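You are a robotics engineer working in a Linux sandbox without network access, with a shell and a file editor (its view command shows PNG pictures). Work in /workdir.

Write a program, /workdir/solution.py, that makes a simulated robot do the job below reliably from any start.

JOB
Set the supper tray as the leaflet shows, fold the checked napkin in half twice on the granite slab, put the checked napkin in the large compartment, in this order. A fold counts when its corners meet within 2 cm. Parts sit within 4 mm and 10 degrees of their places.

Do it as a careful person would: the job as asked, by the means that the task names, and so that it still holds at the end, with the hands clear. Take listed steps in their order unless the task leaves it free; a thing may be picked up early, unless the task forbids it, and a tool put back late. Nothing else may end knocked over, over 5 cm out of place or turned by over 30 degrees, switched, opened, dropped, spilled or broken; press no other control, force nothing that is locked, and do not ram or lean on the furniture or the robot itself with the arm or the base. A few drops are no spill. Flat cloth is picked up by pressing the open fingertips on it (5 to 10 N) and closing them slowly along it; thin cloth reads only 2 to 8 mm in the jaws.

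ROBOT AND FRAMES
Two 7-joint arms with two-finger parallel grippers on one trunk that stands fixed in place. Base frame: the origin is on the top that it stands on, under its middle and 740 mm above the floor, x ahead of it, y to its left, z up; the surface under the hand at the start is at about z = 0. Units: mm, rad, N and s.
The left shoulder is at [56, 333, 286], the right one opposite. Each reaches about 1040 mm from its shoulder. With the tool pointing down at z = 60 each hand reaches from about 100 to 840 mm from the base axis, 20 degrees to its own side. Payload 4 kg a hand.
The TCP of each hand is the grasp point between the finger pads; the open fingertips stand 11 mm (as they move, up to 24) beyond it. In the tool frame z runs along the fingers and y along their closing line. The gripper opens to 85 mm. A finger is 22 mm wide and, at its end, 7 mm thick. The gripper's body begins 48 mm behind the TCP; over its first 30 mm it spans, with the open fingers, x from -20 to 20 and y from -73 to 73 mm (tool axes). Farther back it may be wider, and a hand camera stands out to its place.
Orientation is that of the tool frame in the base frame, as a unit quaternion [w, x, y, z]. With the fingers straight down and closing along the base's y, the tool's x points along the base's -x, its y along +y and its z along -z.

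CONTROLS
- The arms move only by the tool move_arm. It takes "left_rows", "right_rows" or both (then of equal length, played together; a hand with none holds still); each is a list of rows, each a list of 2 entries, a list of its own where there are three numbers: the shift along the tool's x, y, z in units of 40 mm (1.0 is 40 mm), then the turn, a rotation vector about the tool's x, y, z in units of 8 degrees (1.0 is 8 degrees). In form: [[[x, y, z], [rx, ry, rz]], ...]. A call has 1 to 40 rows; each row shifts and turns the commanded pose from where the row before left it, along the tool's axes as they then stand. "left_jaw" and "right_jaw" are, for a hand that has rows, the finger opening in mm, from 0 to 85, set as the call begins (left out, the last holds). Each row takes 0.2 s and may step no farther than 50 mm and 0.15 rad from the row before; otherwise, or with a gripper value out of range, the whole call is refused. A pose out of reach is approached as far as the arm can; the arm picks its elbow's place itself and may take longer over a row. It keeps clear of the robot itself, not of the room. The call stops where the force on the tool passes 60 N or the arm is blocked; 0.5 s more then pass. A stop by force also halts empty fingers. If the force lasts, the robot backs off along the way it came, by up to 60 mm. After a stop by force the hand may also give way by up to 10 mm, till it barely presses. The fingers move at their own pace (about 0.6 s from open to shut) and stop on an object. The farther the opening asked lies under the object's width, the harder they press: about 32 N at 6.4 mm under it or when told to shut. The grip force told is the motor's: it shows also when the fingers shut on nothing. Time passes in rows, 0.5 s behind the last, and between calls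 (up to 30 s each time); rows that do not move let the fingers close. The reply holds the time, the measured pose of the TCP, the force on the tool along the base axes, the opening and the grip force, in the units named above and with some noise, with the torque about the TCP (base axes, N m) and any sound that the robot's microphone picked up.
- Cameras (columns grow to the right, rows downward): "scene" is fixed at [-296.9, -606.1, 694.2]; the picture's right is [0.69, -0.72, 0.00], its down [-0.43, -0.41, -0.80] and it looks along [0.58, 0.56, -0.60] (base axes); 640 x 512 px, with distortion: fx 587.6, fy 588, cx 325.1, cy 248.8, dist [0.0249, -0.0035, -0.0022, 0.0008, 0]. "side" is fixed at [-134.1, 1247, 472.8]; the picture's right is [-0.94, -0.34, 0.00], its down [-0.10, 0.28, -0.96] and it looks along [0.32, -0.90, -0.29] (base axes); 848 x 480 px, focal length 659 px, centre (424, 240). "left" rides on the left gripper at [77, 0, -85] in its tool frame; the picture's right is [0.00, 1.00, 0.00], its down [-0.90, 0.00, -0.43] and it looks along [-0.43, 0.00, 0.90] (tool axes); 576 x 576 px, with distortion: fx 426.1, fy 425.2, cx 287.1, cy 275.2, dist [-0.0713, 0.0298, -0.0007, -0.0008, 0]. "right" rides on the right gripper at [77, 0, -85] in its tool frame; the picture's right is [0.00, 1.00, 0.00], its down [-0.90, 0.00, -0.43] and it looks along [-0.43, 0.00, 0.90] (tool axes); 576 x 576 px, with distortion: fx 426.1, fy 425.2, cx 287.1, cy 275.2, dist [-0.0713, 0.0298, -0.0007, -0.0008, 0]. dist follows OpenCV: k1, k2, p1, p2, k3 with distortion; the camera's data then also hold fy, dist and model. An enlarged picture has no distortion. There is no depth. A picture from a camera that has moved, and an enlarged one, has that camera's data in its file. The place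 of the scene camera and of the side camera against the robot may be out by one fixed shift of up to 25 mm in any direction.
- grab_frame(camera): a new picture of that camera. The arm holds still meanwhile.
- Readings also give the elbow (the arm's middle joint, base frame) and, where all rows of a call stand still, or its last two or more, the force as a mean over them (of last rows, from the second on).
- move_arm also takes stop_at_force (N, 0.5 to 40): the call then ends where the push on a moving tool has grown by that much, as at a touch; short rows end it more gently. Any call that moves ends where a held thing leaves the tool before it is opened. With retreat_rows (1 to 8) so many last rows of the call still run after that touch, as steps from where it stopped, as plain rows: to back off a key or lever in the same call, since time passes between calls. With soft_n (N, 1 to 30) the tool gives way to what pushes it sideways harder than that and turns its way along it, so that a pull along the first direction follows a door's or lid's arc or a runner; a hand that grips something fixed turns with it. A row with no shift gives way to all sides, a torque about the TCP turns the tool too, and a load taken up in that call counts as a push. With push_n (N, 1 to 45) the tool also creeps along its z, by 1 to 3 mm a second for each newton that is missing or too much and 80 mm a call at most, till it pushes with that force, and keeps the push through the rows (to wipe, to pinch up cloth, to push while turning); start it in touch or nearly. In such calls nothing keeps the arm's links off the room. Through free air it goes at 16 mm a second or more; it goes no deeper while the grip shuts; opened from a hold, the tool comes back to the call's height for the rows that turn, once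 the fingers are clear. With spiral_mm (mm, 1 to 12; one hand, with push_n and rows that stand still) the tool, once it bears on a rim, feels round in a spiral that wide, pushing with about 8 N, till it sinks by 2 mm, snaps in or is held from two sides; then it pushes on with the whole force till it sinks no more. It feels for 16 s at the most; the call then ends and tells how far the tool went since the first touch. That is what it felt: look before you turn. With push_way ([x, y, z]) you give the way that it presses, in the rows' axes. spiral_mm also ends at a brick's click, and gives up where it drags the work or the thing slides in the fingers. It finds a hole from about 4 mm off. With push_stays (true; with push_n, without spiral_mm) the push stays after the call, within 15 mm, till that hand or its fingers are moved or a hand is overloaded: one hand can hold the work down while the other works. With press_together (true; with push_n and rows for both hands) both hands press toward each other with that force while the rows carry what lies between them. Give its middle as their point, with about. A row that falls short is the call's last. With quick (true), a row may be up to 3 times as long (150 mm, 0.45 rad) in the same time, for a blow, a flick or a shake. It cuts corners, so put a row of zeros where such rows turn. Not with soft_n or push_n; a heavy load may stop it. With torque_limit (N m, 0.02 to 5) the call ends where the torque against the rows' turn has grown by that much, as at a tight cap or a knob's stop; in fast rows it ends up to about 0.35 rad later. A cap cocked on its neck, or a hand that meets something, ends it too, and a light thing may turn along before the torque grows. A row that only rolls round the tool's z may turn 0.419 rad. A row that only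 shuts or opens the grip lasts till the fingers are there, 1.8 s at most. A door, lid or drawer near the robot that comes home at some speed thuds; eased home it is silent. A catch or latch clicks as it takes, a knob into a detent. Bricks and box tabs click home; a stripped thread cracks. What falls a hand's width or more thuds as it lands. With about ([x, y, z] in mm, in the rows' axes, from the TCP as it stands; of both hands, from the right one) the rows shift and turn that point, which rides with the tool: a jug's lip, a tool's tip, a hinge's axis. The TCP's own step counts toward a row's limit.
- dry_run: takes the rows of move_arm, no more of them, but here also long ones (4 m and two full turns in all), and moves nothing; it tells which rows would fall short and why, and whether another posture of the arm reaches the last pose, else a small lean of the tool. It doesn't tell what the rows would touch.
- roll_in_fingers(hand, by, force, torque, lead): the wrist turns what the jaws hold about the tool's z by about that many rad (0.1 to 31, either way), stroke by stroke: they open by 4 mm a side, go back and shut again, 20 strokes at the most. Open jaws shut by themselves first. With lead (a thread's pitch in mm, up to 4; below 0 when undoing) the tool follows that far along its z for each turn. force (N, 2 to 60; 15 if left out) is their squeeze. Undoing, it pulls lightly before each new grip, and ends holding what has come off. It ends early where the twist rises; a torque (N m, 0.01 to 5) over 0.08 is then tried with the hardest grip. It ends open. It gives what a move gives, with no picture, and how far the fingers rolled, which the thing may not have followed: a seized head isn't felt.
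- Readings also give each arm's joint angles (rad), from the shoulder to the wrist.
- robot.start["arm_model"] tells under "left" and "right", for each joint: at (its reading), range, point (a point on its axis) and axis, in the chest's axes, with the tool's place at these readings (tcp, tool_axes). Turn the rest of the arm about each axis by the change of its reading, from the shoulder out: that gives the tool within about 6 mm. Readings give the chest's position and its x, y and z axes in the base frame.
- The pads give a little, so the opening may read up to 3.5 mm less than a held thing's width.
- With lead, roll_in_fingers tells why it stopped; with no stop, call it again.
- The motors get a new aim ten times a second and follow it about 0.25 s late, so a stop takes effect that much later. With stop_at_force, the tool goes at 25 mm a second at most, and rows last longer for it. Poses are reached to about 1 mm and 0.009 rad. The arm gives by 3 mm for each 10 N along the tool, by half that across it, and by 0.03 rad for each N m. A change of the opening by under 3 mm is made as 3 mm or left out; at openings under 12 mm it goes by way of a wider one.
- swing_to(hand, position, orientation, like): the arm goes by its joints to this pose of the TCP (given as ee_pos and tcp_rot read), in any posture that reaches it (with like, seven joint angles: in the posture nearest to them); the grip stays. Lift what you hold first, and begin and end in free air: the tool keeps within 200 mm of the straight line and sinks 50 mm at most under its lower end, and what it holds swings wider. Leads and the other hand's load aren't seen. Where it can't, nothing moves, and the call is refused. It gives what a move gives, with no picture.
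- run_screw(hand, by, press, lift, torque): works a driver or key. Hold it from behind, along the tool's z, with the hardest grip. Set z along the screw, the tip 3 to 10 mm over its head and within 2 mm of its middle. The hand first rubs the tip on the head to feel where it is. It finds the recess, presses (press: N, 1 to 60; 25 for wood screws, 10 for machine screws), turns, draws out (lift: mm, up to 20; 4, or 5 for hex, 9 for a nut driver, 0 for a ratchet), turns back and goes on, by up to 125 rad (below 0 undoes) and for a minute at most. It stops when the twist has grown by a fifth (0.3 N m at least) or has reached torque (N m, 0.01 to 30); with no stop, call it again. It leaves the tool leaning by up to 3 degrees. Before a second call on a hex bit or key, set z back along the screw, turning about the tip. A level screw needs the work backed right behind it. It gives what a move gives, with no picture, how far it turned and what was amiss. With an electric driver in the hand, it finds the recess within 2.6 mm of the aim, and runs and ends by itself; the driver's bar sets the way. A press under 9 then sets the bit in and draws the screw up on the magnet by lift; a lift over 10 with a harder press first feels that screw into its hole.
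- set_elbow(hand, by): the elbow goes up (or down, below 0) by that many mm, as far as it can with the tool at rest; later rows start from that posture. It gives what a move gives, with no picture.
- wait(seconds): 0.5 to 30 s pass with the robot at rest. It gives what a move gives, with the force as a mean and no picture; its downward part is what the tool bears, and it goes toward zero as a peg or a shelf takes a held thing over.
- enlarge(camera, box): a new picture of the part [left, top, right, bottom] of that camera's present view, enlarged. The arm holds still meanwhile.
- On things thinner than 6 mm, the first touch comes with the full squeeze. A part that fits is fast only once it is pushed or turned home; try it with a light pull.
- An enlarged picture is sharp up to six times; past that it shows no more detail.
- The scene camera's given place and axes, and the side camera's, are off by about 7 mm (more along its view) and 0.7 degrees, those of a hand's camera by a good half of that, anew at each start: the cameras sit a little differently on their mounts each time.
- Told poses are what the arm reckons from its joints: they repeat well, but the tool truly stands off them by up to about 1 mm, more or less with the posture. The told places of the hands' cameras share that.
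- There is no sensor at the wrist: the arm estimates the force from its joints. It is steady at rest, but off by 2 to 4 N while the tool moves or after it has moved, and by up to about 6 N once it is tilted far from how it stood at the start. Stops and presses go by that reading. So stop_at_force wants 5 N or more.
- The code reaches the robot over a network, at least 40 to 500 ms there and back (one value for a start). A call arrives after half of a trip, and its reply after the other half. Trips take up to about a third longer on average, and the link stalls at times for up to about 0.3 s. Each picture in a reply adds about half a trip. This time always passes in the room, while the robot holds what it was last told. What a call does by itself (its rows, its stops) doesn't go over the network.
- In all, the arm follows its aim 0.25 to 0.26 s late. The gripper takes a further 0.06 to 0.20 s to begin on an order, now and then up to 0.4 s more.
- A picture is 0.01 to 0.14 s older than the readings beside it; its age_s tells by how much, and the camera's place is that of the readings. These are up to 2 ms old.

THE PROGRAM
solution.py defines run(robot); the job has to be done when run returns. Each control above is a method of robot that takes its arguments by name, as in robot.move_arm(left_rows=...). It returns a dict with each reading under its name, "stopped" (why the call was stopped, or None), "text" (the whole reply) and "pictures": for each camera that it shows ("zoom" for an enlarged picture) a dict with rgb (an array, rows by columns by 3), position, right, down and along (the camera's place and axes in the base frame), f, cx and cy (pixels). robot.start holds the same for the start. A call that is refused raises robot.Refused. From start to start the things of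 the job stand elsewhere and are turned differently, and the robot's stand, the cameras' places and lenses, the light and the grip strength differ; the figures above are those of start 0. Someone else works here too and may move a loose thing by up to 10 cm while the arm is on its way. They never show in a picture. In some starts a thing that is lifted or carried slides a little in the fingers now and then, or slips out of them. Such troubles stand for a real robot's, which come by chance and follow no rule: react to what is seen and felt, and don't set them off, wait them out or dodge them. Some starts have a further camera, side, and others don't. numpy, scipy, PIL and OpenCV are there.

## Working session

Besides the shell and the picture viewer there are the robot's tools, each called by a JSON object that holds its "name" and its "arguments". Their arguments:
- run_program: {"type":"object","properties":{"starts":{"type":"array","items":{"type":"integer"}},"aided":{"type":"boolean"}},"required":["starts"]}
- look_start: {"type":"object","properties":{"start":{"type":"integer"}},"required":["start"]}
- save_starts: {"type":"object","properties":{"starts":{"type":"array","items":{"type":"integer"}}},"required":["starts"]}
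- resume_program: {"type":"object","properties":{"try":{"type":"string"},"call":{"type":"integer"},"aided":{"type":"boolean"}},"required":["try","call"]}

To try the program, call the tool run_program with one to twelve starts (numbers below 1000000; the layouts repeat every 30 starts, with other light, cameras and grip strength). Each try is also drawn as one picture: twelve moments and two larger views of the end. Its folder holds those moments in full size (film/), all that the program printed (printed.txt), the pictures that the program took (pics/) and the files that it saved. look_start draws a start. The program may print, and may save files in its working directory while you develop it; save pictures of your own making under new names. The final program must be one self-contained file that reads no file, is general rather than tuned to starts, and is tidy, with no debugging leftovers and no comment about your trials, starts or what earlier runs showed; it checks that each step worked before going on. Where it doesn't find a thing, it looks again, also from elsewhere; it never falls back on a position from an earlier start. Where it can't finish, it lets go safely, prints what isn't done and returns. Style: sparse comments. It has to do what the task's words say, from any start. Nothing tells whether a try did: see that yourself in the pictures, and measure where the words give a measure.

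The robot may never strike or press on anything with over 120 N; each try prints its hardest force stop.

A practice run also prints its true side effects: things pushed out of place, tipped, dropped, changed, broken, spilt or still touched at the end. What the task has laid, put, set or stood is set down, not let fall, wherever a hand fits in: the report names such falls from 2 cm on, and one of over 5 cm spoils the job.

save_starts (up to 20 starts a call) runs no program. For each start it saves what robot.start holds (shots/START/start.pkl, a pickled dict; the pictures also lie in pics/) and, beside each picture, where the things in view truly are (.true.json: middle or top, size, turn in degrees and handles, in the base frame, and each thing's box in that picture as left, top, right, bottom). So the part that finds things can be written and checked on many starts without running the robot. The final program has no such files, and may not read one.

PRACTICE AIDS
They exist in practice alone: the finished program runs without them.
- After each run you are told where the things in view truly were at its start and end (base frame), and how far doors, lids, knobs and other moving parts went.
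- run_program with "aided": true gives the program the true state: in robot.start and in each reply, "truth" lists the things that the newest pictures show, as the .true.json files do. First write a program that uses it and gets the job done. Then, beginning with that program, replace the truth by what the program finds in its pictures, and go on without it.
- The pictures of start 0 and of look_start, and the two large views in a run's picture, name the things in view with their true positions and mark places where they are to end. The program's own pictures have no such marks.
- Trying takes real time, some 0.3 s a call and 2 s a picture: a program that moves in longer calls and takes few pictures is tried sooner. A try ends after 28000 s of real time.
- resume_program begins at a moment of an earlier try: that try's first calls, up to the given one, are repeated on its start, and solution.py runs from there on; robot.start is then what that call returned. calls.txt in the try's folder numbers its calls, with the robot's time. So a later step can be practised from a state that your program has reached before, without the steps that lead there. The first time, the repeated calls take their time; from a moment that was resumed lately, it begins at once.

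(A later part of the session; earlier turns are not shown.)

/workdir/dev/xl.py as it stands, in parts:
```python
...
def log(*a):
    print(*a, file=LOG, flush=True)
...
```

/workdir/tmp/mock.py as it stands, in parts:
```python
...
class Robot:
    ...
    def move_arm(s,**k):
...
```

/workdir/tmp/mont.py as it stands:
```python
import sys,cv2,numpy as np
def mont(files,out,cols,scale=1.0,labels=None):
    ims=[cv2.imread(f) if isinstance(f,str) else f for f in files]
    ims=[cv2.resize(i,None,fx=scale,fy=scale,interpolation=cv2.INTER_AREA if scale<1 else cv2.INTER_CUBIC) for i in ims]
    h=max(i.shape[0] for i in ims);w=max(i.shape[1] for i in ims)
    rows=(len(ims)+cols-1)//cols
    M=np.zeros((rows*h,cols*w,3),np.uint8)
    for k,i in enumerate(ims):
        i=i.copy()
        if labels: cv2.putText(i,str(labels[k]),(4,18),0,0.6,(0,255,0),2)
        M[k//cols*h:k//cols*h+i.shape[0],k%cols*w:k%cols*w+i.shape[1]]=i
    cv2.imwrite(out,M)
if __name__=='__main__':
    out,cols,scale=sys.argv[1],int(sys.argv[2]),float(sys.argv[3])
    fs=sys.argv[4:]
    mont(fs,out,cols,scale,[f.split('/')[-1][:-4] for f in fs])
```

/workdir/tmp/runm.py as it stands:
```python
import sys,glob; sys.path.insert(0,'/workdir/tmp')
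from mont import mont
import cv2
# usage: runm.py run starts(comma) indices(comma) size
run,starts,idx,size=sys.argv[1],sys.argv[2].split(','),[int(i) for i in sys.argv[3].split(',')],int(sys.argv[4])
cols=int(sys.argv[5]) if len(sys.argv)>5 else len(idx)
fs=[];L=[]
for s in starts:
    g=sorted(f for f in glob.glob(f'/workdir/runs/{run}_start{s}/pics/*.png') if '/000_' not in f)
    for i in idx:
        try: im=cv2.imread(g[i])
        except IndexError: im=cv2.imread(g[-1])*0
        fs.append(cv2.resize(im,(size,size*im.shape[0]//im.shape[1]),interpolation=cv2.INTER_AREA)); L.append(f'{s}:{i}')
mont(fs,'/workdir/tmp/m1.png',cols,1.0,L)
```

{"name": "run_program", "arguments": {"starts": [2161,2191,2221,2251,2281,2311,2341,2371,2401,2431,2461,2491], "aided": true}}

```text
start 2161: the program ran to its end; ended at 63 s after 37 calls; force stops 0; side effects: none; picture: runs/014_start2161/film.png
truly, at the start (base frame, mm): soup cup middle [119.0, -215.0, 34.0], turned -61.0 degrees; soup cup cover middle [304.0, -238.0, 17.0], turned -103.0 degrees; salt pot middle [503.0, -54.0, 27.0], turned 155.0 degrees; pepper pot middle [505.0, -152.0, 27.0], turned -71.0 degrees; relish dish middle [434.0, -202.0, 16.0], turned -82.0 degrees; beech soup spoon middle [233.0, -122.0, 7.0], turned -121.0 degrees; checked napkin middle [371.0, -806.0, 8.0], its own corners [[209.0, -634.0, 9.0], [202.0, -958.0, 9.0], [525.0, -972.0, 9.0], [532.0, -648.0, 9.0]], 100% lying open; granite slab top [371.0, -806.0, 8.0], turned -91.0 degrees; large compartment top [301.0, -404.0, 6.0], turned -91.0 degrees; leaflet middle [646.0, -390.0, 133.0], turned -91.0 degrees; supper tray middle [357.0, -435.0, 9.0], turned -91.0 degrees; empanada middle [422.0, 59.0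, 23.0], turned -88.0 degrees; empanada middle [340.0, 60.0, 23.0], turned -97.0 degrees; walnut board middle [340.0, 60.0, 6.0], turned -91.0 degrees; empanada middle [258.0, 61.0, 23.0], turned -86.0 degrees
truly, at the end (base frame, mm): soup cup middle [119.0, -215.0, 34.0], turned -61.0 degrees; soup cup cover middle [304.0, -238.0, 17.0], turned -103.0 degrees; salt pot middle [503.0, -54.0, 27.0], turned 155.0 degrees; pepper pot middle [505.0, -152.0, 27.0], turned -71.0 degrees; relish dish middle [434.0, -202.0, 16.0], turned -82.0 degrees; beech soup spoon middle [233.0, -122.0, 7.0], turned -121.0 degrees; checked napkin middle [358.0, -744.0, 13.0], its own corners [[219.0, -657.0, 9.0], [226.0, -669.0, 10.0], [482.0, -674.0, 9.0], [507.0, -712.0, 9.0]], 44% lying open; granite slab top [371.0, -806.0, 8.0], turned -91.0 degrees; large compartment top [301.0, -404.0, 6.0], turned -91.0 degrees; supper tray middle [357.0, -435.0, 9.0], turned -91.0 degrees; empanada middle [422.0, 59.0, 23.0], turned -88.0 degrees; empanada middle [340.0, 60.0, 23.0], turned -97.0 degrees; walnut board middle [340.0, 60.0, 6.0], turned -91.0 degrees; empanada middle [258.0, 61.0, 23.0], turned -86.0 degrees; leaflet middle [646.0, -390.0, 133.0], turned -91.0 degrees

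start 2191: the program crashed; ended at 58 s after 31 calls; force stops 0; side effects: none; picture: runs/014_start2191/film.png
truly, at the start (base frame, mm): soup cup middle [119.0, -215.0, 34.0], turned -61.0 degrees; soup cup cover middle [304.0, -238.0, 17.0], turned -103.0 degrees; salt pot middle [503.0, -54.0, 27.0], turned 155.0 degrees; pepper pot middle [505.0, -152.0, 27.0], turned -71.0 degrees; relish dish middle [434.0, -202.0, 16.0], turned -82.0 degrees; beech soup spoon middle [233.0, -122.0, 7.0], turned -121.0 degrees; checked napkin middle [371.0, -806.0, 8.0], its own corners [[209.0, -634.0, 9.0], [202.0, -958.0, 9.0], [525.0, -972.0, 9.0], [532.0, -648.0, 9.0]], 100% lying open; granite slab top [371.0, -806.0, 8.0], turned -91.0 degrees; large compartment top [301.0, -404.0, 6.0], turned -91.0 degrees; empanada middle [340.0, 60.0, 23.0], turned -97.0 degrees; empanada middle [422.0, 59.0, 23.0], turned -88.0 degrees; walnut board middle [340.0, 60.0, 6.0], turned -91.0 degrees; empanada middle [258.0, 61.0, 23.0], turned -86.0 degrees; supper tray middle [357.0, -435.0, 9.0], turned -91.0 degrees; leaflet middle [646.0, -390.0, 133.0], turned -91.0 degrees; white pizza box inner wall middle [352.0, 198.0, 2.0], turned to 0.0 degrees (shut 90.0, open 0.0)
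truly, at the end (base frame, mm): soup cup middle [119.0, -215.0, 34.0], turned -61.0 degrees; soup cup cover middle [304.0, -238.0, 17.0], turned -103.0 degrees; salt pot middle [503.0, -54.0, 27.0], turned 155.0 degrees; pepper pot middle [505.0, -152.0, 27.0], turned -71.0 degrees; relish dish middle [434.0, -202.0, 16.0], turned -82.0 degrees; beech soup spoon middle [233.0, -122.0, 7.0], turned -121.0 degrees; checked napkin middle [279.0, -733.0, 18.0], its own corners [[189.0, -655.0, 9.0], [222.0, -663.0, 15.0], [237.0, -624.0, 9.0], [365.0, -793.0, 9.0]], 32% lying open; granite slab top [371.0, -806.0, 8.0], turned -91.0 degrees; large compartment top [301.0, -404.0, 6.0], turned -91.0 degrees; empanada middle [340.0, 60.0, 23.0], turned -97.0 degrees; empanada middle [422.0, 59.0, 23.0], turned -88.0 degrees; walnut board middle [340.0, 60.0, 6.0], turned -91.0 degrees; empanada middle [258.0, 61.0, 23.0], turned -86.0 degrees; white pizza box inner wall middle [352.0, 198.0, 2.0], turned to 0.0 degrees (shut 90.0, open 0.0); white pizza box wall top middle [352.0, 225.0, 2.0], turned to -0.0 degrees (shut 90.0, open 0.0); supper tray middle [357.0, -435.0, 9.0], turned -91.0 degrees
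truly, parts that move: white pizza box inner wall turns from 90 (shut) to 0 (open) degrees: 0 at the start, 0 to 0 on the way, 0 at the end; white pizza box wall top turns from 90 (shut) to 0 (open) degrees: -0 at the start, -0 to -0 on the way, -0 at the end; white pizza box front wall turns from 90 (shut) to 0 (open) degrees: -0 at the start, -0 to -0 on the way, -0 at the end
Traceback (most recent call last):
  File "solution.py", line 480, in run
    scoop(H, c, d, comp, way(-1), jaw3, deep, tilt3)
    ~~~~~^^^^^^^^^^^^^^^^^^^^^^^^^^^^^^^^^^^^^^^^^^^
  File "solution.py", line 457, in scoop
    goto(H, W, jaw=jaw, safe=130)
    ~~~~^^^^^^^^^^^^^^^^^^^^^^^^^
  File "solution.py", line 252, in goto
    H.swing(first, q)
    ~~~~~~~^^^^^^^^^^
  File "solution.py", line 206, in swing
    orientation=[w, x, y, z], like=q.tolist())
                                   ^^^^^^^^
AttributeError: 'NoneType' object has no attribute 'tolist'

start 2221: the program ran to its end; ended at 107 s after 53 calls; force stops 0; side effects: none; picture: runs/014_start2221/film.png
truly, at the start (base frame, mm): soup cup middle [119.0, -215.0, 34.0], turned -61.0 degrees; soup cup cover middle [304.0, -238.0, 17.0], turned -103.0 degrees; salt pot middle [503.0, -54.0, 27.0], turned 155.0 degrees; pepper pot middle [505.0, -152.0, 27.0], turned -71.0 degrees; relish dish middle [434.0, -202.0, 16.0], turned -82.0 degrees; beech soup spoon middle [233.0, -122.0, 7.0], turned -121.0 degrees; checked napkin middle [371.0, -806.0, 8.0], its own corners [[209.0, -634.0, 9.0], [202.0, -958.0, 9.0], [525.0, -972.0, 9.0], [532.0, -648.0, 9.0]], 100% lying open; granite slab top [371.0, -806.0, 8.0], turned -91.0 degrees; large compartment top [301.0, -404.0, 6.0], turned -91.0 degrees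; empanada middle [340.0, 60.0, 23.0], turned -97.0 degrees; empanada middle [422.0, 59.0, 23.0], turned -88.0 degrees; walnut board middle [340.0, 60.0, 6.0], turned -91.0 degrees; empanada middle [258.0, 61.0, 23.0], turned -86.0 degrees; supper tray middle [357.0, -435.0, 9.0], turned -91.0 degrees; leaflet middle [646.0, -390.0, 133.0], turned -91.0 degrees; white pizza box inner wall middle [352.0, 198.0, 2.0], turned to 0.0 degrees (shut 90.0, open 0.0)
truly, at the end (base frame, mm): soup cup middle [119.0, -215.0, 34.0], turned -61.0 degrees; soup cup cover middle [304.0, -238.0, 17.0], turned -103.0 degrees; salt pot middle [503.0, -54.0, 27.0], turned 155.0 degrees; pepper pot middle [505.0, -152.0, 27.0], turned -71.0 degrees; relish dish middle [434.0, -202.0, 16.0], turned -82.0 degrees; beech soup spoon middle [233.0, -122.0, 7.0], turned -121.0 degrees; checked napkin middle [300.0, -409.0, 17.0], its own corners [[217.0, -340.0, 7.0], [217.0, -349.0, 7.0], [294.0, -367.0, 7.0], [256.0, -396.0, 7.0]], 24% lying open; granite slab top [371.0, -806.0, 8.0], turned -91.0 degrees; large compartment top [301.0, -404.0, 6.0], turned -91.0 degrees; supper tray middle [357.0, -435.0, 9.0], turned -91.0 degrees; empanada middle [340.0, 60.0, 23.0], turned -97.0 degrees; empanada middle [422.0, 59.0, 23.0], turned -88.0 degrees; walnut board middle [340.0, 60.0, 6.0], turned -91.0 degrees; leaflet middle [646.0, -390.0, 133.0], turned -91.0 degrees; empanada middle [258.0, 61.0, 23.0], turned -86.0 degrees; white pizza box inner wall middle [352.0, 198.0, 2.0], turned to 0.0 degrees (shut 90.0, open 0.0)
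truly, parts that move: white pizza box inner wall turns from 90 (shut) to 0 (open) degrees: 0 at the start, 0 to 0 on the way, 0 at the end; white pizza box wall top turns from 90 (shut) to 0 (open) degrees: -0 at the start, -0 to -0 on the way, -0 at the end; white pizza box front wall turns from 90 (shut) to 0 (open) degrees: -0 at the start, -0 to -0 on the way, -0 at the end

start 2251: the program crashed; ended at 86 s after 43 calls; force stops 0; side effects: none; picture: runs/014_start2251/film.png
truly, at the start (base frame, mm): soup cup middle [119.0, -215.0, 34.0], turned -61.0 degrees; soup cup cover middle [304.0, -238.0, 17.0], turned -103.0 degrees; salt pot middle [503.0, -54.0, 27.0], turned 155.0 degrees; pepper pot middle [505.0, -152.0, 27.0], turned -71.0 degrees; relish dish middle [434.0, -202.0, 16.0], turned -82.0 degrees; beech soup spoon middle [233.0, -122.0, 7.0], turned -121.0 degrees; checked napkin middle [371.0, -806.0, 8.0], its own corners [[209.0, -634.0, 9.0], [202.0, -958.0, 9.0], [525.0, -972.0, 9.0], [532.0, -648.0, 9.0]], 100% lying open; granite slab top [371.0, -806.0, 8.0], turned -91.0 degrees; large compartment top [301.0, -404.0, 6.0], turned -91.0 degrees; empanada middle [422.0, 59.0, 23.0], turned -88.0 degrees; leaflet middle [646.0, -390.0, 133.0], turned -91.0 degrees; empanada middle [340.0, 60.0, 23.0], turned -97.0 degrees; supper tray middle [357.0, -435.0, 9.0], turned -91.0 degrees; walnut board middle [340.0, 60.0, 6.0], turned -91.0 degrees; empanada middle [258.0, 61.0, 23.0], turned -86.0 degrees; white pizza box right front ear middle [468.0, 249.0, 2.0], turned to -0.0 degrees (shut 90.0, open 0.0)
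truly, at the end (base frame, mm): soup cup middle [119.0, -215.0, 34.0], turned -61.0 degrees; soup cup cover middle [304.0, -238.0, 17.0], turned -103.0 degrees; salt pot middle [503.0, -54.0, 27.0], turned 155.0 degrees; pepper pot middle [505.0, -152.0, 27.0], turned -71.0 degrees; relish dish middle [434.0, -202.0, 16.0], turned -82.0 degrees; beech soup spoon middle [233.0, -122.0, 7.0], turned -121.0 degrees; checked napkin middle [351.0, -744.0, 22.0], its own corners [[277.0, -649.0, 9.0], [276.0, -693.0, 10.0], [311.0, -696.0, 9.0], [290.0, -670.0, 9.0]], 21% lying open; granite slab top [371.0, -806.0, 8.0], turned -91.0 degrees; large compartment top [301.0, -404.0, 6.0], turned -91.0 degrees; empanada middle [422.0, 59.0, 23.0], turned -88.0 degrees; empanada middle [340.0, 60.0, 23.0], turned -97.0 degrees; walnut board middle [340.0, 60.0, 6.0], turned -91.0 degrees; supper tray middle [357.0, -435.0, 9.0], turned -91.0 degrees; empanada middle [258.0, 61.0, 23.0], turned -86.0 degrees; white pizza box right front ear middle [468.0, 249.0, 2.0], turned to -0.0 degrees (shut 90.0, open 0.0); white pizza box inner wall middle [352.0, 198.0, 2.0], turned to 0.0 degrees (shut 90.0, open 0.0)
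truly, parts that move: white pizza box right front ear turns from 90 (shut) to 0 (open) degrees: -0 at the start, -0 to -0 on the way, -0 at the end; white pizza box inner wall turns from 90 (shut) to 0 (open) degrees: 0 at the start, 0 to 0 on the way, 0 at the end
Traceback (most recent call last):
  File "solution.py", line 480, in run
    scoop(H, c, d, comp, way(-1), jaw3, deep, tilt3)
    ~~~~~^^^^^^^^^^^^^^^^^^^^^^^^^^^^^^^^^^^^^^^^^^^
  File "solution.py", line 457, in scoop
    goto(H, W, jaw=jaw, safe=130)
    ~~~~^^^^^^^^^^^^^^^^^^^^^^^^^
  File "solution.py", line 252, in goto
    H.swing(first, q)
    ~~~~~~~^^^^^^^^^^
  File "solution.py", line 206, in swing
    orientation=[w, x, y, z], like=q.tolist())
                                   ^^^^^^^^
AttributeError: 'NoneType' object has no attribute 'tolist'

start 2281: the program ran to its end; ended at 35 s after 16 calls; force stops 0; side effects: none; picture: runs/014_start2281/film.png
truly, at the start (base frame, mm): soup cup middle [119.0, -215.0, 34.0], turned -61.0 degrees; soup cup cover middle [304.0, -238.0, 17.0], turned -103.0 degrees; salt pot middle [503.0, -54.0, 27.0], turned 155.0 degrees; pepper pot middle [505.0, -152.0, 27.0], turned -71.0 degrees; relish dish middle [434.0, -202.0, 16.0], turned -82.0 degrees; beech soup spoon middle [233.0, -122.0, 7.0], turned -121.0 degrees; checked napkin middle [371.0, -806.0, 8.0], its own corners [[209.0, -634.0, 9.0], [202.0, -958.0, 9.0], [525.0, -972.0, 9.0], [532.0, -648.0, 9.0]], 100% lying open; granite slab top [371.0, -806.0, 8.0], turned -91.0 degrees; large compartment top [301.0, -404.0, 6.0], turned -91.0 degrees; leaflet middle [646.0, -390.0, 133.0], turned -91.0 degrees; supper tray middle [357.0, -435.0, 9.0], turned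 -91.0 degrees; empanada middle [422.0, 59.0, 23.0], turned -88.0 degrees; empanada middle [340.0, 60.0, 23.0], turned -97.0 degrees; walnut board middle [340.0, 60.0, 6.0], turned -91.0 degrees; empanada middle [258.0, 61.0, 23.0], turned -86.0 degrees; white pizza box inner wall middle [352.0, 198.0, 2.0], turned to 0.0 degrees (shut 90.0, open 0.0)
truly, at the end (base frame, mm): soup cup middle [119.0, -215.0, 34.0], turned -61.0 degrees; soup cup cover middle [304.0, -238.0, 17.0], turned -103.0 degrees; salt pot middle [503.0, -54.0, 27.0], turned 155.0 degrees; pepper pot middle [505.0, -152.0, 27.0], turned -71.0 degrees; relish dish middle [434.0, -202.0, 16.0], turned -82.0 degrees; beech soup spoon middle [233.0, -122.0, 7.0], turned -121.0 degrees; checked napkin middle [362.0, -734.0, 11.0], its own corners [[197.0, -657.0, 9.0], [245.0, -753.0, 10.0], [507.0, -639.0, 9.0], [520.0, -660.0, 9.0]], 54% lying open; granite slab top [371.0, -806.0, 8.0], turned -91.0 degrees; large compartment top [301.0, -404.0, 6.0], turned -91.0 degrees; empanada middle [422.0, 59.0, 23.0], turned -88.0 degrees; empanada middle [340.0, 60.0, 23.0], turned -97.0 degrees; walnut board middle [340.0, 60.0, 6.0], turned -91.0 degrees; empanada middle [258.0, 61.0, 23.0], turned -86.0 degrees; white pizza box inner wall middle [352.0, 198.0, 2.0], turned to 0.0 degrees (shut 90.0, open 0.0); white pizza box wall top middle [352.0, 225.0, 2.0], turned to -0.0 degrees (shut 90.0, open 0.0); white pizza box front wall middle [353.0, 252.0, 2.0], turned to -0.0 degrees (shut 90.0, open 0.0)
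truly, parts that move: white pizza box inner wall turns from 90 (shut) to 0 (open) degrees: 0 at the start, 0 to 0 on the way, 0 at the end; white pizza box wall top turns from 90 (shut) to 0 (open) degrees: -0 at the start, -0 to -0 on the way, -0 at the end; white pizza box front wall turns from 90 (shut) to 0 (open) degrees: -0 at the start, -0 to -0 on the way, -0 at the end

start 2311: the program ran to its end; ended at 92 s after 45 calls; force stops 0; side effects: none; picture: runs/014_start2311/film.png
truly, at the start (base frame, mm): soup cup middle [119.0, -215.0, 34.0], turned -61.0 degrees; soup cup cover middle [304.0, -238.0, 17.0], turned -103.0 degrees; salt pot middle [503.0, -54.0, 27.0], turned 155.0 degrees; pepper pot middle [505.0, -152.0, 27.0], turned -71.0 degrees; relish dish middle [434.0, -202.0, 16.0], turned -82.0 degrees; beech soup spoon middle [233.0, -122.0, 7.0], turned -121.0 degrees; checked napkin middle [371.0, -806.0, 8.0], its own corners [[209.0, -634.0, 9.0], [202.0, -958.0, 9.0], [525.0, -972.0, 9.0], [532.0, -648.0, 9.0]], 100% lying open; granite slab top [371.0, -806.0, 8.0], turned -91.0 degrees; large compartment top [301.0, -404.0, 6.0], turned -91.0 degrees; empanada middle [422.0, 59.0, 23.0], turned -88.0 degrees; supper tray middle [357.0, -435.0, 9.0], turned -91.0 degrees; empanada middle [340.0, 60.0, 23.0], turned -97.0 degrees; walnut board middle [340.0, 60.0, 6.0], turned -91.0 degrees; leaflet middle [646.0, -390.0, 133.0], turned -91.0 degrees; empanada middle [258.0, 61.0, 23.0], turned -86.0 degrees; white pizza box inner wall middle [352.0, 198.0, 2.0], turned to 0.0 degrees (shut 90.0, open 0.0)
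truly, at the end (base frame, mm): soup cup middle [119.0, -215.0, 34.0], turned -61.0 degrees; soup cup cover middle [304.0, -238.0, 17.0], turned -103.0 degrees; salt pot middle [503.0, -54.0, 27.0], turned 155.0 degrees; pepper pot middle [505.0, -152.0, 27.0], turned -71.0 degrees; relish dish middle [434.0, -202.0, 16.0], turned -82.0 degrees; beech soup spoon middle [233.0, -122.0, 7.0], turned -121.0 degrees; checked napkin middle [316.0, -395.0, 16.0], its own corners [[242.0, -320.0, 7.0], [244.0, -330.0, 8.0], [316.0, -367.0, 7.0], [223.0, -333.0, 7.0]], 25% lying open; granite slab top [371.0, -806.0, 8.0], turned -91.0 degrees; large compartment top [301.0, -404.0, 6.0], turned -91.0 degrees; supper tray middle [357.0, -435.0, 9.0], turned -91.0 degrees; empanada middle [422.0, 59.0, 23.0], turned -88.0 degrees; leaflet middle [646.0, -390.0, 133.0], turned -91.0 degrees; empanada middle [340.0, 60.0, 23.0], turned -97.0 degrees; walnut board middle [340.0, 60.0, 6.0], turned -91.0 degrees; empanada middle [258.0, 61.0, 23.0], turned -86.0 degrees; white pizza box inner wall middle [352.0, 198.0, 2.0], turned to 0.0 degrees (shut 90.0, open 0.0)
truly, parts that move: white pizza box inner wall turns from 90 (shut) to 0 (open) degrees: 0 at the start, 0 to 0 on the way, 0 at the end; white pizza box right front ear turns from 90 (shut) to 0 (open) degrees: -0 at the start, -0 to -0 on the way, -0 at the end

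start 2341: the program ran to its end; ended at 108 s after 59 calls; force stops 0; side effects: none; picture: runs/014_start2341/film.png
truly, at the start (base frame, mm): soup cup middle [119.0, -215.0, 34.0], turned -61.0 degrees; soup cup cover middle [304.0, -238.0, 17.0], turned -103.0 degrees; salt pot middle [503.0, -54.0, 27.0], turned 155.0 degrees; pepper pot middle [505.0, -152.0, 27.0], turned -71.0 degrees; relish dish middle [434.0, -202.0, 16.0], turned -82.0 degrees; beech soup spoon middle [233.0, -122.0, 7.0], turned -121.0 degrees; checked napkin middle [371.0, -806.0, 8.0], its own corners [[209.0, -634.0, 9.0], [202.0, -958.0, 9.0], [525.0, -972.0, 9.0], [532.0, -648.0, 9.0]], 100% lying open; granite slab top [371.0, -806.0, 8.0], turned -91.0 degrees; large compartment top [301.0, -404.0, 6.0], turned -91.0 degrees; empanada middle [422.0, 59.0, 23.0], turned -88.0 degrees; empanada middle [340.0, 60.0, 23.0], turned -97.0 degrees; walnut board middle [340.0, 60.0, 6.0], turned -91.0 degrees; empanada middle [258.0, 61.0, 23.0], turned -86.0 degrees; white pizza box inner wall middle [352.0, 198.0, 2.0], turned to 0.0 degrees (shut 90.0, open 0.0); supper tray middle [357.0, -435.0, 9.0], turned -91.0 degrees; white pizza box wall top middle [352.0, 225.0, 2.0], turned to -0.0 degrees (shut 90.0, open 0.0)
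truly, at the end (base frame, mm): soup cup middle [119.0, -215.0, 34.0], turned -61.0 degrees; soup cup cover middle [304.0, -238.0, 17.0], turned -103.0 degrees; salt pot middle [503.0, -54.0, 27.0], turned 155.0 degrees; pepper pot middle [505.0, -152.0, 27.0], turned -71.0 degrees; relish dish middle [434.0, -202.0, 16.0], turned -82.0 degrees; beech soup spoon middle [233.0, -122.0, 7.0], turned -121.0 degrees; checked napkin middle [294.0, -447.0, 20.0], its own corners [[233.0, -582.0, 1.0], [249.0, -313.0, 7.0], [286.0, -333.0, 7.0], [322.0, -585.0, 26.0]], 35% lying open; granite slab top [371.0, -806.0, 8.0], turned -91.0 degrees; large compartment top [301.0, -404.0, 6.0], turned -91.0 degrees; empanada middle [422.0, 59.0, 23.0], turned -88.0 degrees; empanada middle [340.0, 60.0, 23.0], turned -97.0 degrees; walnut board middle [340.0, 60.0, 6.0], turned -91.0 degrees; empanada middle [258.0, 61.0, 23.0], turned -86.0 degrees; supper tray middle [357.0, -435.0, 9.0], turned -91.0 degrees; white pizza box inner wall middle [352.0, 198.0, 2.0], turned to 0.0 degrees (shut 90.0, open 0.0); leaflet middle [646.0, -390.0, 133.0], turned -91.0 degrees
truly, parts that move: white pizza box inner wall turns from 90 (shut) to 0 (open) degrees: 0 at the start, 0 to 0 on the way, 0 at the end; white pizza box wall top turns from 90 (shut) to 0 (open) degrees: -0 at the start, -0 to -0 on the way, -0 at the end; white pizza box front wall turns from 90 (shut) to 0 (open) degrees: -0 at the start, -0 to -0 on the way, -0 at the end

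start 2371: the program ran to its end; ended at 94 s after 46 calls; force stops 0; side effects: none; picture: runs/014_start2371/film.png
truly, at the start (base frame, mm): soup cup middle [119.0, -215.0, 34.0], turned -61.0 degrees; soup cup cover middle [304.0, -238.0, 17.0], turned -103.0 degrees; salt pot middle [503.0, -54.0, 27.0], turned 155.0 degrees; pepper pot middle [505.0, -152.0, 27.0], turned -71.0 degrees; relish dish middle [434.0, -202.0, 16.0], turned -82.0 degrees; beech soup spoon middle [233.0, -122.0, 7.0], turned -121.0 degrees; checked napkin middle [371.0, -806.0, 8.0], its own corners [[209.0, -634.0, 9.0], [202.0, -958.0, 9.0], [525.0, -972.0, 9.0], [532.0, -648.0, 9.0]], 100% lying open; granite slab top [371.0, -806.0, 8.0], turned -91.0 degrees; large compartment top [301.0, -404.0, 6.0], turned -91.0 degrees; supper tray middle [357.0, -435.0, 9.0], turned -91.0 degrees; leaflet middle [646.0, -390.0, 133.0], turned -91.0 degrees; empanada middle [422.0, 59.0, 23.0], turned -88.0 degrees; empanada middle [340.0, 60.0, 23.0], turned -97.0 degrees; walnut board middle [340.0, 60.0, 6.0], turned -91.0 degrees; empanada middle [258.0, 61.0, 23.0], turned -86.0 degrees; white pizza box inner wall middle [352.0, 198.0, 2.0], turned to 0.0 degrees (shut 90.0, open 0.0)
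truly, at the end (base frame, mm): soup cup middle [119.0, -215.0, 34.0], turned -61.0 degrees; soup cup cover middle [304.0, -238.0, 17.0], turned -103.0 degrees; salt pot middle [503.0, -54.0, 27.0], turned 155.0 degrees; pepper pot middle [505.0, -152.0, 27.0], turned -71.0 degrees; relish dish middle [434.0, -202.0, 16.0], turned -82.0 degrees; beech soup spoon middle [233.0, -122.0, 7.0], turned -121.0 degrees; checked napkin middle [284.0, -427.0, 21.0], its own corners [[180.0, -557.0, 4.0], [239.0, -314.0, 9.0], [239.0, -332.0, 7.0], [272.0, -563.0, 7.0]], 32% lying open; granite slab top [371.0, -806.0, 8.0], turned -91.0 degrees; large compartment top [301.0, -404.0, 6.0], turned -91.0 degrees; empanada middle [422.0, 59.0, 23.0], turned -88.0 degrees; supper tray middle [357.0, -435.0, 9.0], turned -91.0 degrees; empanada middle [340.0, 60.0, 23.0], turned -97.0 degrees; walnut board middle [340.0, 60.0, 6.0], turned -91.0 degrees; leaflet middle [646.0, -390.0, 133.0], turned -91.0 degrees; empanada middle [258.0, 61.0, 23.0], turned -86.0 degrees; white pizza box inner wall middle [352.0, 198.0, 2.0], turned to 0.0 degrees (shut 90.0, open 0.0)
truly, parts that move: white pizza box inner wall turns from 90 (shut) to 0 (open) degrees: 0 at the start, 0 to 0 on the way, 0 at the end; white pizza box right front ear turns from 90 (shut) to 0 (open) degrees: -0 at the start, -0 to -0 on the way, -0 at the end

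start 2401: the program ran to its end; ended at 97 s after 53 calls; force stops 0; side effects: none; picture: runs/014_start2401/film.png
truly, at the start (base frame, mm): soup cup middle [119.0, -215.0, 34.0], turned -61.0 degrees; soup cup cover middle [304.0, -238.0, 17.0], turned -103.0 degrees; salt pot middle [503.0, -54.0, 27.0], turned 155.0 degrees; pepper pot middle [505.0, -152.0, 27.0], turned -71.0 degrees; relish dish middle [434.0, -202.0, 16.0], turned -82.0 degrees; beech soup spoon middle [233.0, -122.0, 7.0], turned -121.0 degrees; checked napkin middle [371.0, -806.0, 8.0], its own corners [[209.0, -634.0, 9.0], [202.0, -958.0, 9.0], [525.0, -972.0, 9.0], [532.0, -648.0, 9.0]], 100% lying open; granite slab top [371.0, -806.0, 8.0], turned -91.0 degrees; large compartment top [301.0, -404.0, 6.0], turned -91.0 degrees; supper tray middle [357.0, -435.0, 9.0], turned -91.0 degrees; empanada middle [340.0, 60.0, 23.0], turned -97.0 degrees; empanada middle [422.0, 59.0, 23.0], turned -88.0 degrees; leaflet middle [646.0, -390.0, 133.0], turned -91.0 degrees; walnut board middle [340.0, 60.0, 6.0], turned -91.0 degrees; empanada middle [258.0, 61.0, 23.0], turned -86.0 degrees; white pizza box inner wall middle [352.0, 198.0, 2.0], turned to 0.0 degrees (shut 90.0, open 0.0)
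truly, at the end (base frame, mm): soup cup middle [119.0, -215.0, 34.0], turned -61.0 degrees; soup cup cover middle [304.0, -238.0, 17.0], turned -103.0 degrees; salt pot middle [503.0, -54.0, 27.0], turned 155.0 degrees; pepper pot middle [505.0, -152.0, 27.0], turned -71.0 degrees; relish dish middle [434.0, -202.0, 16.0], turned -82.0 degrees; beech soup spoon middle [233.0, -122.0, 7.0], turned -121.0 degrees; checked napkin middle [293.0, -430.0, 18.0], its own corners [[166.0, -532.0, 1.0], [230.0, -335.0, 7.0], [312.0, -338.0, 7.0], [280.0, -549.0, 7.0]], 33% lying open; granite slab top [371.0, -806.0, 8.0], turned -91.0 degrees; large compartment top [301.0, -404.0, 6.0], turned -91.0 degrees; supper tray middle [357.0, -435.0, 9.0], turned -91.0 degrees; empanada middle [340.0, 60.0, 23.0], turned -97.0 degrees; empanada middle [422.0, 59.0, 23.0], turned -88.0 degrees; walnut board middle [340.0, 60.0, 6.0], turned -91.0 degrees; empanada middle [258.0, 61.0, 23.0], turned -86.0 degrees; leaflet middle [646.0, -390.0, 133.0], turned -91.0 degrees; white pizza box inner wall middle [352.0, 198.0, 2.0], turned to 0.0 degrees (shut 90.0, open 0.0)
truly, parts that move: white pizza box inner wall turns from 90 (shut) to 0 (open) degrees: 0 at the start, 0 to 0 on the way, 0 at the end; white pizza box wall top turns from 90 (shut) to 0 (open) degrees: -0 at the start, -0 to -0 on the way, -0 at the end; white pizza box front wall turns from 90 (shut) to 0 (open) degrees: -0 at the start, -0 to -0 on the way, -0 at the end

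start 2431: the program ran to its end; ended at 79 s after 44 calls; force stops 0; side effects: none; picture: runs/014_start2431/film.png
truly, at the start (base frame, mm): soup cup middle [119.0, -215.0, 34.0], turned -61.0 degrees; soup cup cover middle [304.0, -238.0, 17.0], turned -103.0 degrees; salt pot middle [503.0, -54.0, 27.0], turned 155.0 degrees; pepper pot middle [505.0, -152.0, 27.0], turned -71.0 degrees; relish dish middle [434.0, -202.0, 16.0], turned -82.0 degrees; beech soup spoon middle [233.0, -122.0, 7.0], turned -121.0 degrees; checked napkin middle [371.0, -806.0, 8.0], its own corners [[209.0, -634.0, 9.0], [202.0, -958.0, 9.0], [525.0, -972.0, 9.0], [532.0, -648.0, 9.0]], 100% lying open; granite slab top [371.0, -806.0, 8.0], turned -91.0 degrees; large compartment top [301.0, -404.0, 6.0], turned -91.0 degrees; empanada middle [422.0, 59.0, 23.0], turned -88.0 degrees; empanada middle [340.0, 60.0, 23.0], turned -97.0 degrees; walnut board middle [340.0, 60.0, 6.0], turned -91.0 degrees; empanada middle [258.0, 61.0, 23.0], turned -86.0 degrees; white pizza box inner wall middle [352.0, 198.0, 2.0], turned to 0.0 degrees (shut 90.0, open 0.0); white pizza box wall top middle [352.0, 225.0, 2.0], turned to -0.0 degrees (shut 90.0, open 0.0); supper tray middle [357.0, -435.0, 9.0], turned -91.0 degrees
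truly, at the end (base frame, mm): soup cup middle [119.0, -215.0, 34.0], turned -61.0 degrees; soup cup cover middle [304.0, -238.0, 17.0], turned -103.0 degrees; salt pot middle [503.0, -54.0, 27.0], turned 155.0 degrees; pepper pot middle [505.0, -152.0, 27.0], turned -71.0 degrees; relish dish middle [434.0, -202.0, 16.0], turned -82.0 degrees; beech soup spoon middle [233.0, -122.0, 7.0], turned -121.0 degrees; checked napkin middle [312.0, -408.0, 14.0], its own corners [[238.0, -326.0, 7.0], [239.0, -351.0, 8.0], [301.0, -327.0, 7.0], [218.0, -347.0, 7.0]], 26% lying open; granite slab top [371.0, -806.0, 8.0], turned -91.0 degrees; large compartment top [301.0, -404.0, 6.0], turned -91.0 degrees; empanada middle [422.0, 59.0, 23.0], turned -88.0 degrees; empanada middle [340.0, 60.0, 23.0], turned -97.0 degrees; walnut board middle [340.0, 60.0, 6.0], turned -91.0 degrees; empanada middle [258.0, 61.0, 23.0], turned -86.0 degrees; supper tray middle [357.0, -435.0, 9.0], turned -91.0 degrees; white pizza box inner wall middle [352.0, 198.0, 2.0], turned to 0.0 degrees (shut 90.0, open 0.0); white pizza box wall top middle [352.0, 225.0, 2.0], turned to -0.0 degrees (shut 90.0, open 0.0)
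truly, parts that move: white pizza box inner wall turns from 90 (shut) to 0 (open) degrees: 0 at the start, 0 to 0 on the way, 0 at the end; white pizza box wall top turns from 90 (shut) to 0 (open) degrees: -0 at the start, -0 to -0 on the way, -0 at the end; white pizza box front wall turns from 90 (shut) to 0 (open) degrees: -0 at the start, -0 to -0 on the way, -0 at the end

start 2461: the program ran to its end; ended at 36 s after 16 calls; force stops 0; side effects: none; picture: runs/014_start2461/film.png
truly, at the start (base frame, mm): soup cup middle [119.0, -215.0, 34.0], turned -61.0 degrees; soup cup cover middle [304.0, -238.0, 17.0], turned -103.0 degrees; salt pot middle [503.0, -54.0, 27.0], turned 155.0 degrees; pepper pot middle [505.0, -152.0, 27.0], turned -71.0 degrees; relish dish middle [434.0, -202.0, 16.0], turned -82.0 degrees; beech soup spoon middle [233.0, -122.0, 7.0], turned -121.0 degrees; checked napkin middle [371.0, -806.0, 8.0], its own corners [[209.0, -634.0, 9.0], [202.0, -958.0, 9.0], [525.0, -972.0, 9.0], [532.0, -648.0, 9.0]], 100% lying open; granite slab top [371.0, -806.0, 8.0], turned -91.0 degrees; large compartment top [301.0, -404.0, 6.0], turned -91.0 degrees; supper tray middle [357.0, -435.0, 9.0], turned -91.0 degrees; leaflet middle [646.0, -390.0, 133.0], turned -91.0 degrees; empanada middle [422.0, 59.0, 23.0], turned -88.0 degrees; empanada middle [340.0, 60.0, 23.0], turned -97.0 degrees; walnut board middle [340.0, 60.0, 6.0], turned -91.0 degrees; white pizza box right front ear middle [468.0, 249.0, 2.0], turned to -0.0 degrees (shut 90.0, open 0.0); empanada middle [258.0, 61.0, 23.0], turned -86.0 degrees
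truly, at the end (base frame, mm): soup cup middle [119.0, -215.0, 34.0], turned -61.0 degrees; soup cup cover middle [304.0, -238.0, 17.0], turned -103.0 degrees; salt pot middle [503.0, -54.0, 27.0], turned 155.0 degrees; pepper pot middle [505.0, -152.0, 27.0], turned -71.0 degrees; relish dish middle [434.0, -202.0, 16.0], turned -82.0 degrees; beech soup spoon middle [233.0, -122.0, 7.0], turned -121.0 degrees; checked napkin middle [364.0, -733.0, 11.0], its own corners [[198.0, -655.0, 9.0], [246.0, -750.0, 10.0], [512.0, -640.0, 9.0], [522.0, -660.0, 9.0]], 54% lying open; granite slab top [371.0, -806.0, 8.0], turned -91.0 degrees; large compartment top [301.0, -404.0, 6.0], turned -91.0 degrees; empanada middle [422.0, 59.0, 23.0], turned -88.0 degrees; empanada middle [340.0, 60.0, 23.0], turned -97.0 degrees; walnut board middle [340.0, 60.0, 6.0], turned -91.0 degrees; white pizza box right front ear middle [468.0, 249.0, 2.0], turned to -0.0 degrees (shut 90.0, open 0.0); empanada middle [258.0, 61.0, 23.0], turned -86.0 degrees; white pizza box inner wall middle [352.0, 198.0, 2.0], turned to 0.0 degrees (shut 90.0, open 0.0); white pizza box wall top middle [352.0, 225.0, 2.0], turned to -0.0 degrees (shut 90.0, open 0.0)
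truly, parts that move: white pizza box right front ear turns from 90 (shut) to 0 (open) degrees: -0 at the start, -0 to -0 on the way, -0 at the end; white pizza box inner wall turns from 90 (shut) to 0 (open) degrees: 0 at the start, 0 to 0 on the way, 0 at the end; white pizza box wall top turns from 90 (shut) to 0 (open) degrees: -0 at the start, -0 to -0 on the way, -0 at the end

start 2491: the program ran to its end; ended at 37 s after 16 calls; force stops 0; side effects: none; picture: runs/014_start2491/film.png
truly, at the start (base frame, mm): soup cup middle [119.0, -215.0, 34.0], turned -61.0 degrees; soup cup cover middle [304.0, -238.0, 17.0], turned -103.0 degrees; salt pot middle [503.0, -54.0, 27.0], turned 155.0 degrees; pepper pot middle [505.0, -152.0, 27.0], turned -71.0 degrees; relish dish middle [434.0, -202.0, 16.0], turned -82.0 degrees; beech soup spoon middle [233.0, -122.0, 7.0], turned -121.0 degrees; checked napkin middle [371.0, -806.0, 8.0], its own corners [[209.0, -634.0, 9.0], [202.0, -958.0, 9.0], [525.0, -972.0, 9.0], [532.0, -648.0, 9.0]], 100% lying open; granite slab top [371.0, -806.0, 8.0], turned -91.0 degrees; large compartment top [301.0, -404.0, 6.0], turned -91.0 degrees; empanada middle [422.0, 59.0, 23.0], turned -88.0 degrees; empanada middle [340.0, 60.0, 23.0], turned -97.0 degrees; walnut board middle [340.0, 60.0, 6.0], turned -91.0 degrees; empanada middle [258.0, 61.0, 23.0], turned -86.0 degrees; leaflet middle [646.0, -390.0, 133.0], turned -91.0 degrees; supper tray middle [357.0, -435.0, 9.0], turned -91.0 degrees; white pizza box inner wall middle [352.0, 198.0, 2.0], turned to 0.0 degrees (shut 90.0, open 0.0)
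truly, at the end (base frame, mm): soup cup middle [119.0, -215.0, 34.0], turned -61.0 degrees; soup cup cover middle [304.0, -238.0, 17.0], turned -103.0 degrees; salt pot middle [503.0, -54.0, 27.0], turned 155.0 degrees; pepper pot middle [505.0, -152.0, 27.0], turned -71.0 degrees; relish dish middle [434.0, -202.0, 16.0], turned -82.0 degrees; beech soup spoon middle [233.0, -122.0, 7.0], turned -121.0 degrees; checked napkin middle [363.0, -730.0, 11.0], its own corners [[197.0, -656.0, 9.0], [261.0, -730.0, 20.0], [509.0, -633.0, 9.0], [521.0, -659.0, 9.0]], 55% lying open; granite slab top [371.0, -806.0, 8.0], turned -91.0 degrees; large compartment top [301.0, -404.0, 6.0], turned -91.0 degrees; empanada middle [422.0, 59.0, 23.0], turned -88.0 degrees; empanada middle [340.0, 60.0, 23.0], turned -97.0 degrees; walnut board middle [340.0, 60.0, 6.0], turned -91.0 degrees; empanada middle [258.0, 61.0, 23.0], turned -86.0 degrees; white pizza box inner wall middle [352.0, 198.0, 2.0], turned to 0.0 degrees (shut 90.0, open 0.0); white pizza box wall top middle [352.0, 225.0, 2.0], turned to -0.0 degrees (shut 90.0, open 0.0); white pizza box front wall middle [353.0, 252.0, 2.0], turned to -0.0 degrees (shut 90.0, open 0.0)
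truly, parts that move: white pizza box inner wall turns from 90 (shut) to 0 (open) degrees: 0 at the start, 0 to 0 on the way, 0 at the end; white pizza box wall top turns from 90 (shut) to 0 (open) degrees: -0 at the start, -0 to -0 on the way, -0 at the end; white pizza box front wall turns from 90 (shut) to 0 (open) degrees: -0 at the start, -0 to -0 on the way, -0 at the end
```

```bash
cd /workdir; cat > tmp/s2.sh <<'EOF'
#!/bin/bash
for d in $(ls -d /workdir/runs/$1_start* | sort -t t -k3 -V); do echo -n "== ${d##*start} "; grep -E "^variant|^pinched|^LOC ($2)|stopped" $d/log.txt | sed -E 's/^[0-9.]+ move_arm.*\[.(stopped|right hand|left hand)/\1/; s/\[\[.*\]\]//; s/centre.*//; s/^LOC //; s/ +/ /g' | cut -c1-70 | tr '\n' ';' ; echo; done
EOF
chmod +x tmp/s2.sh; tmp/s2.sh 014 "one|two sp|hang|laid|gripped|end|miss"; ls runs/014_start2311/pics | grep png | tr '\n' ' '; python tmp/runm.py 014 2221,2311,2431,2371 2,3,4,5,6,7 250 6
```

```text
== 2161 variant -15 75 18 | 44 7 | 40 8 42;pinched 2.0;one 26.0 0.54 K1-K3 [ 3 -5] K2-K4 [-9 12];pinched 2.0;pinched 2.4;pinched 2.4;
== 2191 variant -25 75 18 | 60 7 | 40 8 42;pinched 1.9;one 25.0 0.54 K1-K3 [ 1 -6] K2-K4 [-10 18];pinched 10.3;hang spread 264 top 189.0 open 0.24 ;laid spread 224 top 48.0 open 0.31 ;two spread 224 top 47.0 open 0.32 ;
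== 2221 variant -33 75 18 | 44 10 | 50 14 42;pinched 2.0;one 24.0 0.55 K1-K3 [-5 -5] K2-K4 [-18 30];pinched 2.0;pinched 7.9;hang spread 55 top 197.0 open 0.09 ;laid spread 75 top 41.0 open 0.27 ;two spread 75 top 41.0 open 0.28 ;pinched 1.6;gripped spread 77 top 41.0 open 0.26 ;hang spread 82 top 200.0 open 0.11 ;end spread 82 top 37.0 open 0.24 ;
== 2251 variant -15 85 18 | 76 8 | 50 14 42;pinched 1.9;one 32.0 0.52 K1-K3 [ 5 -7] K2-K4 [ -3 -11];pinched 2.4;pinched 2.4;pinched 4.1;hang spread 66 top 214.0 open 0.09 ;laid spread 59 top 65.0 open 0.19 ;two spread 58 top 56.0 open 0.21 ;
== 2281 variant -25 85 18 | 44 7 | 40 14 30;pinched 2.0;one 26.0 0.54 K1-K3 [ 52 -94] K2-K4 [-14 21];
== 2311 variant -33 85 18 | 60 7 | 40 14 30;pinched 2.0;one 25.0 0.55 K1-K3 [ 0 -7] K2-K4 [-14 24];pinched 2.8;hang spread 55 top 192.0 open 0.09 ;laid spread 76 top 42.0 open 0.25 ;two spread 78 top 38.0 open 0.26 ;pinched 2.5;gripped spread 75 top 44.0 open 0.24 ;hang spread 74 top 217.0 open 0.1 ;end spread 99 top 34.0 open 0.25 ;
== 2341 variant -15 75 16 | 44 10 | 40 8 42;pinched 2.0;one 25.0 0.54 K1-K3 [ 2 -4] K2-K4 [-9 14];pinched 2.0;pinched 2.4;pinched 6.0;hang spread 79 top 207.0 open 0.08 ;laid spread 80 top 46.0 open 0.27 ;two spread 80 top 41.0 open 0.29 ;pinched 1.6;gripped spread 80 top 40.0 open 0.29 ;hang spread 75 top 199.0 open 0.1 ;end spread 282 top 57.0 open 0.35 ;
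== 2371 variant -25 75 16 | 76 8 | 40 8 42;pinched 2.2;one 25.0 0.55 K1-K3 [-1 -4] K2-K4 [-12 24];pinched 4.7;hang spread 65 top 187.0 open 0.11 ;laid spread 43 top 57.0 open 0.23 ;two spread 43 top 60.0 open 0.24 ;pinched 1.4;gripped spread 45 top 37.0 open 0.25 ;hang spread 106 top 199.0 open 0.13 ;end spread 251 top 54.0 open 0.32 ;
== 2401 variant -33 75 16 | 44 7 | 50 14 42;pinched 2.0;one 25.0 0.55 K1-K3 [-4 -3] K2-K4 [-16 31];pinched 2.0;pinched 3.6;hang spread 55 top 201.0 open 0.11 ;laid spread 101 top 41.0 open 0.25 ;two spread 100 top 42.0 open 0.26 ;pinched 2.0;gripped spread 101 top 39.0 open 0.27 ;hang spread 96 top 205.0 open 0.12 ;end spread 243 top 53.0 open 0.33 ;
== 2431 variant -15 85 16 | 60 7 | 50 14 42;pinched 1.9;one 25.0 0.54 K1-K3 [ 2 -5] K2-K4 [-8 13];pinched 8.4;hang spread 56 top 193.0 open 0.09 ;laid spread 52 top 38.0 open 0.28 ;two spread 51 top 37.0 open 0.29 ;pinched 2.4;gripped spread 53 top 45.0 open 0.27 ;hang spread 55 top 208.0 open 0.09 ;end spread 85 top 37.0 open 0.26 ;
== 2461 variant -25 85 16 | 44 10 | 40 14 30;pinched 2.0;one 27.0 0.54 K1-K3 [ 52 -93] K2-K4 [-11 19];
== 2491 variant -33 85 16 | 76 8 | 40 14 30;pinched 2.1;one 30.0 0.55 K1-K3 [ 67 -72] K2-K4 [-13 25];
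000_left.png 000_right.png 000_scene.png 000_side.png 011_right.png 013_right.png 020_right.png 029_zoom.png 040_right.png 045_right.png 049_zoom.png 059_right.png 
```

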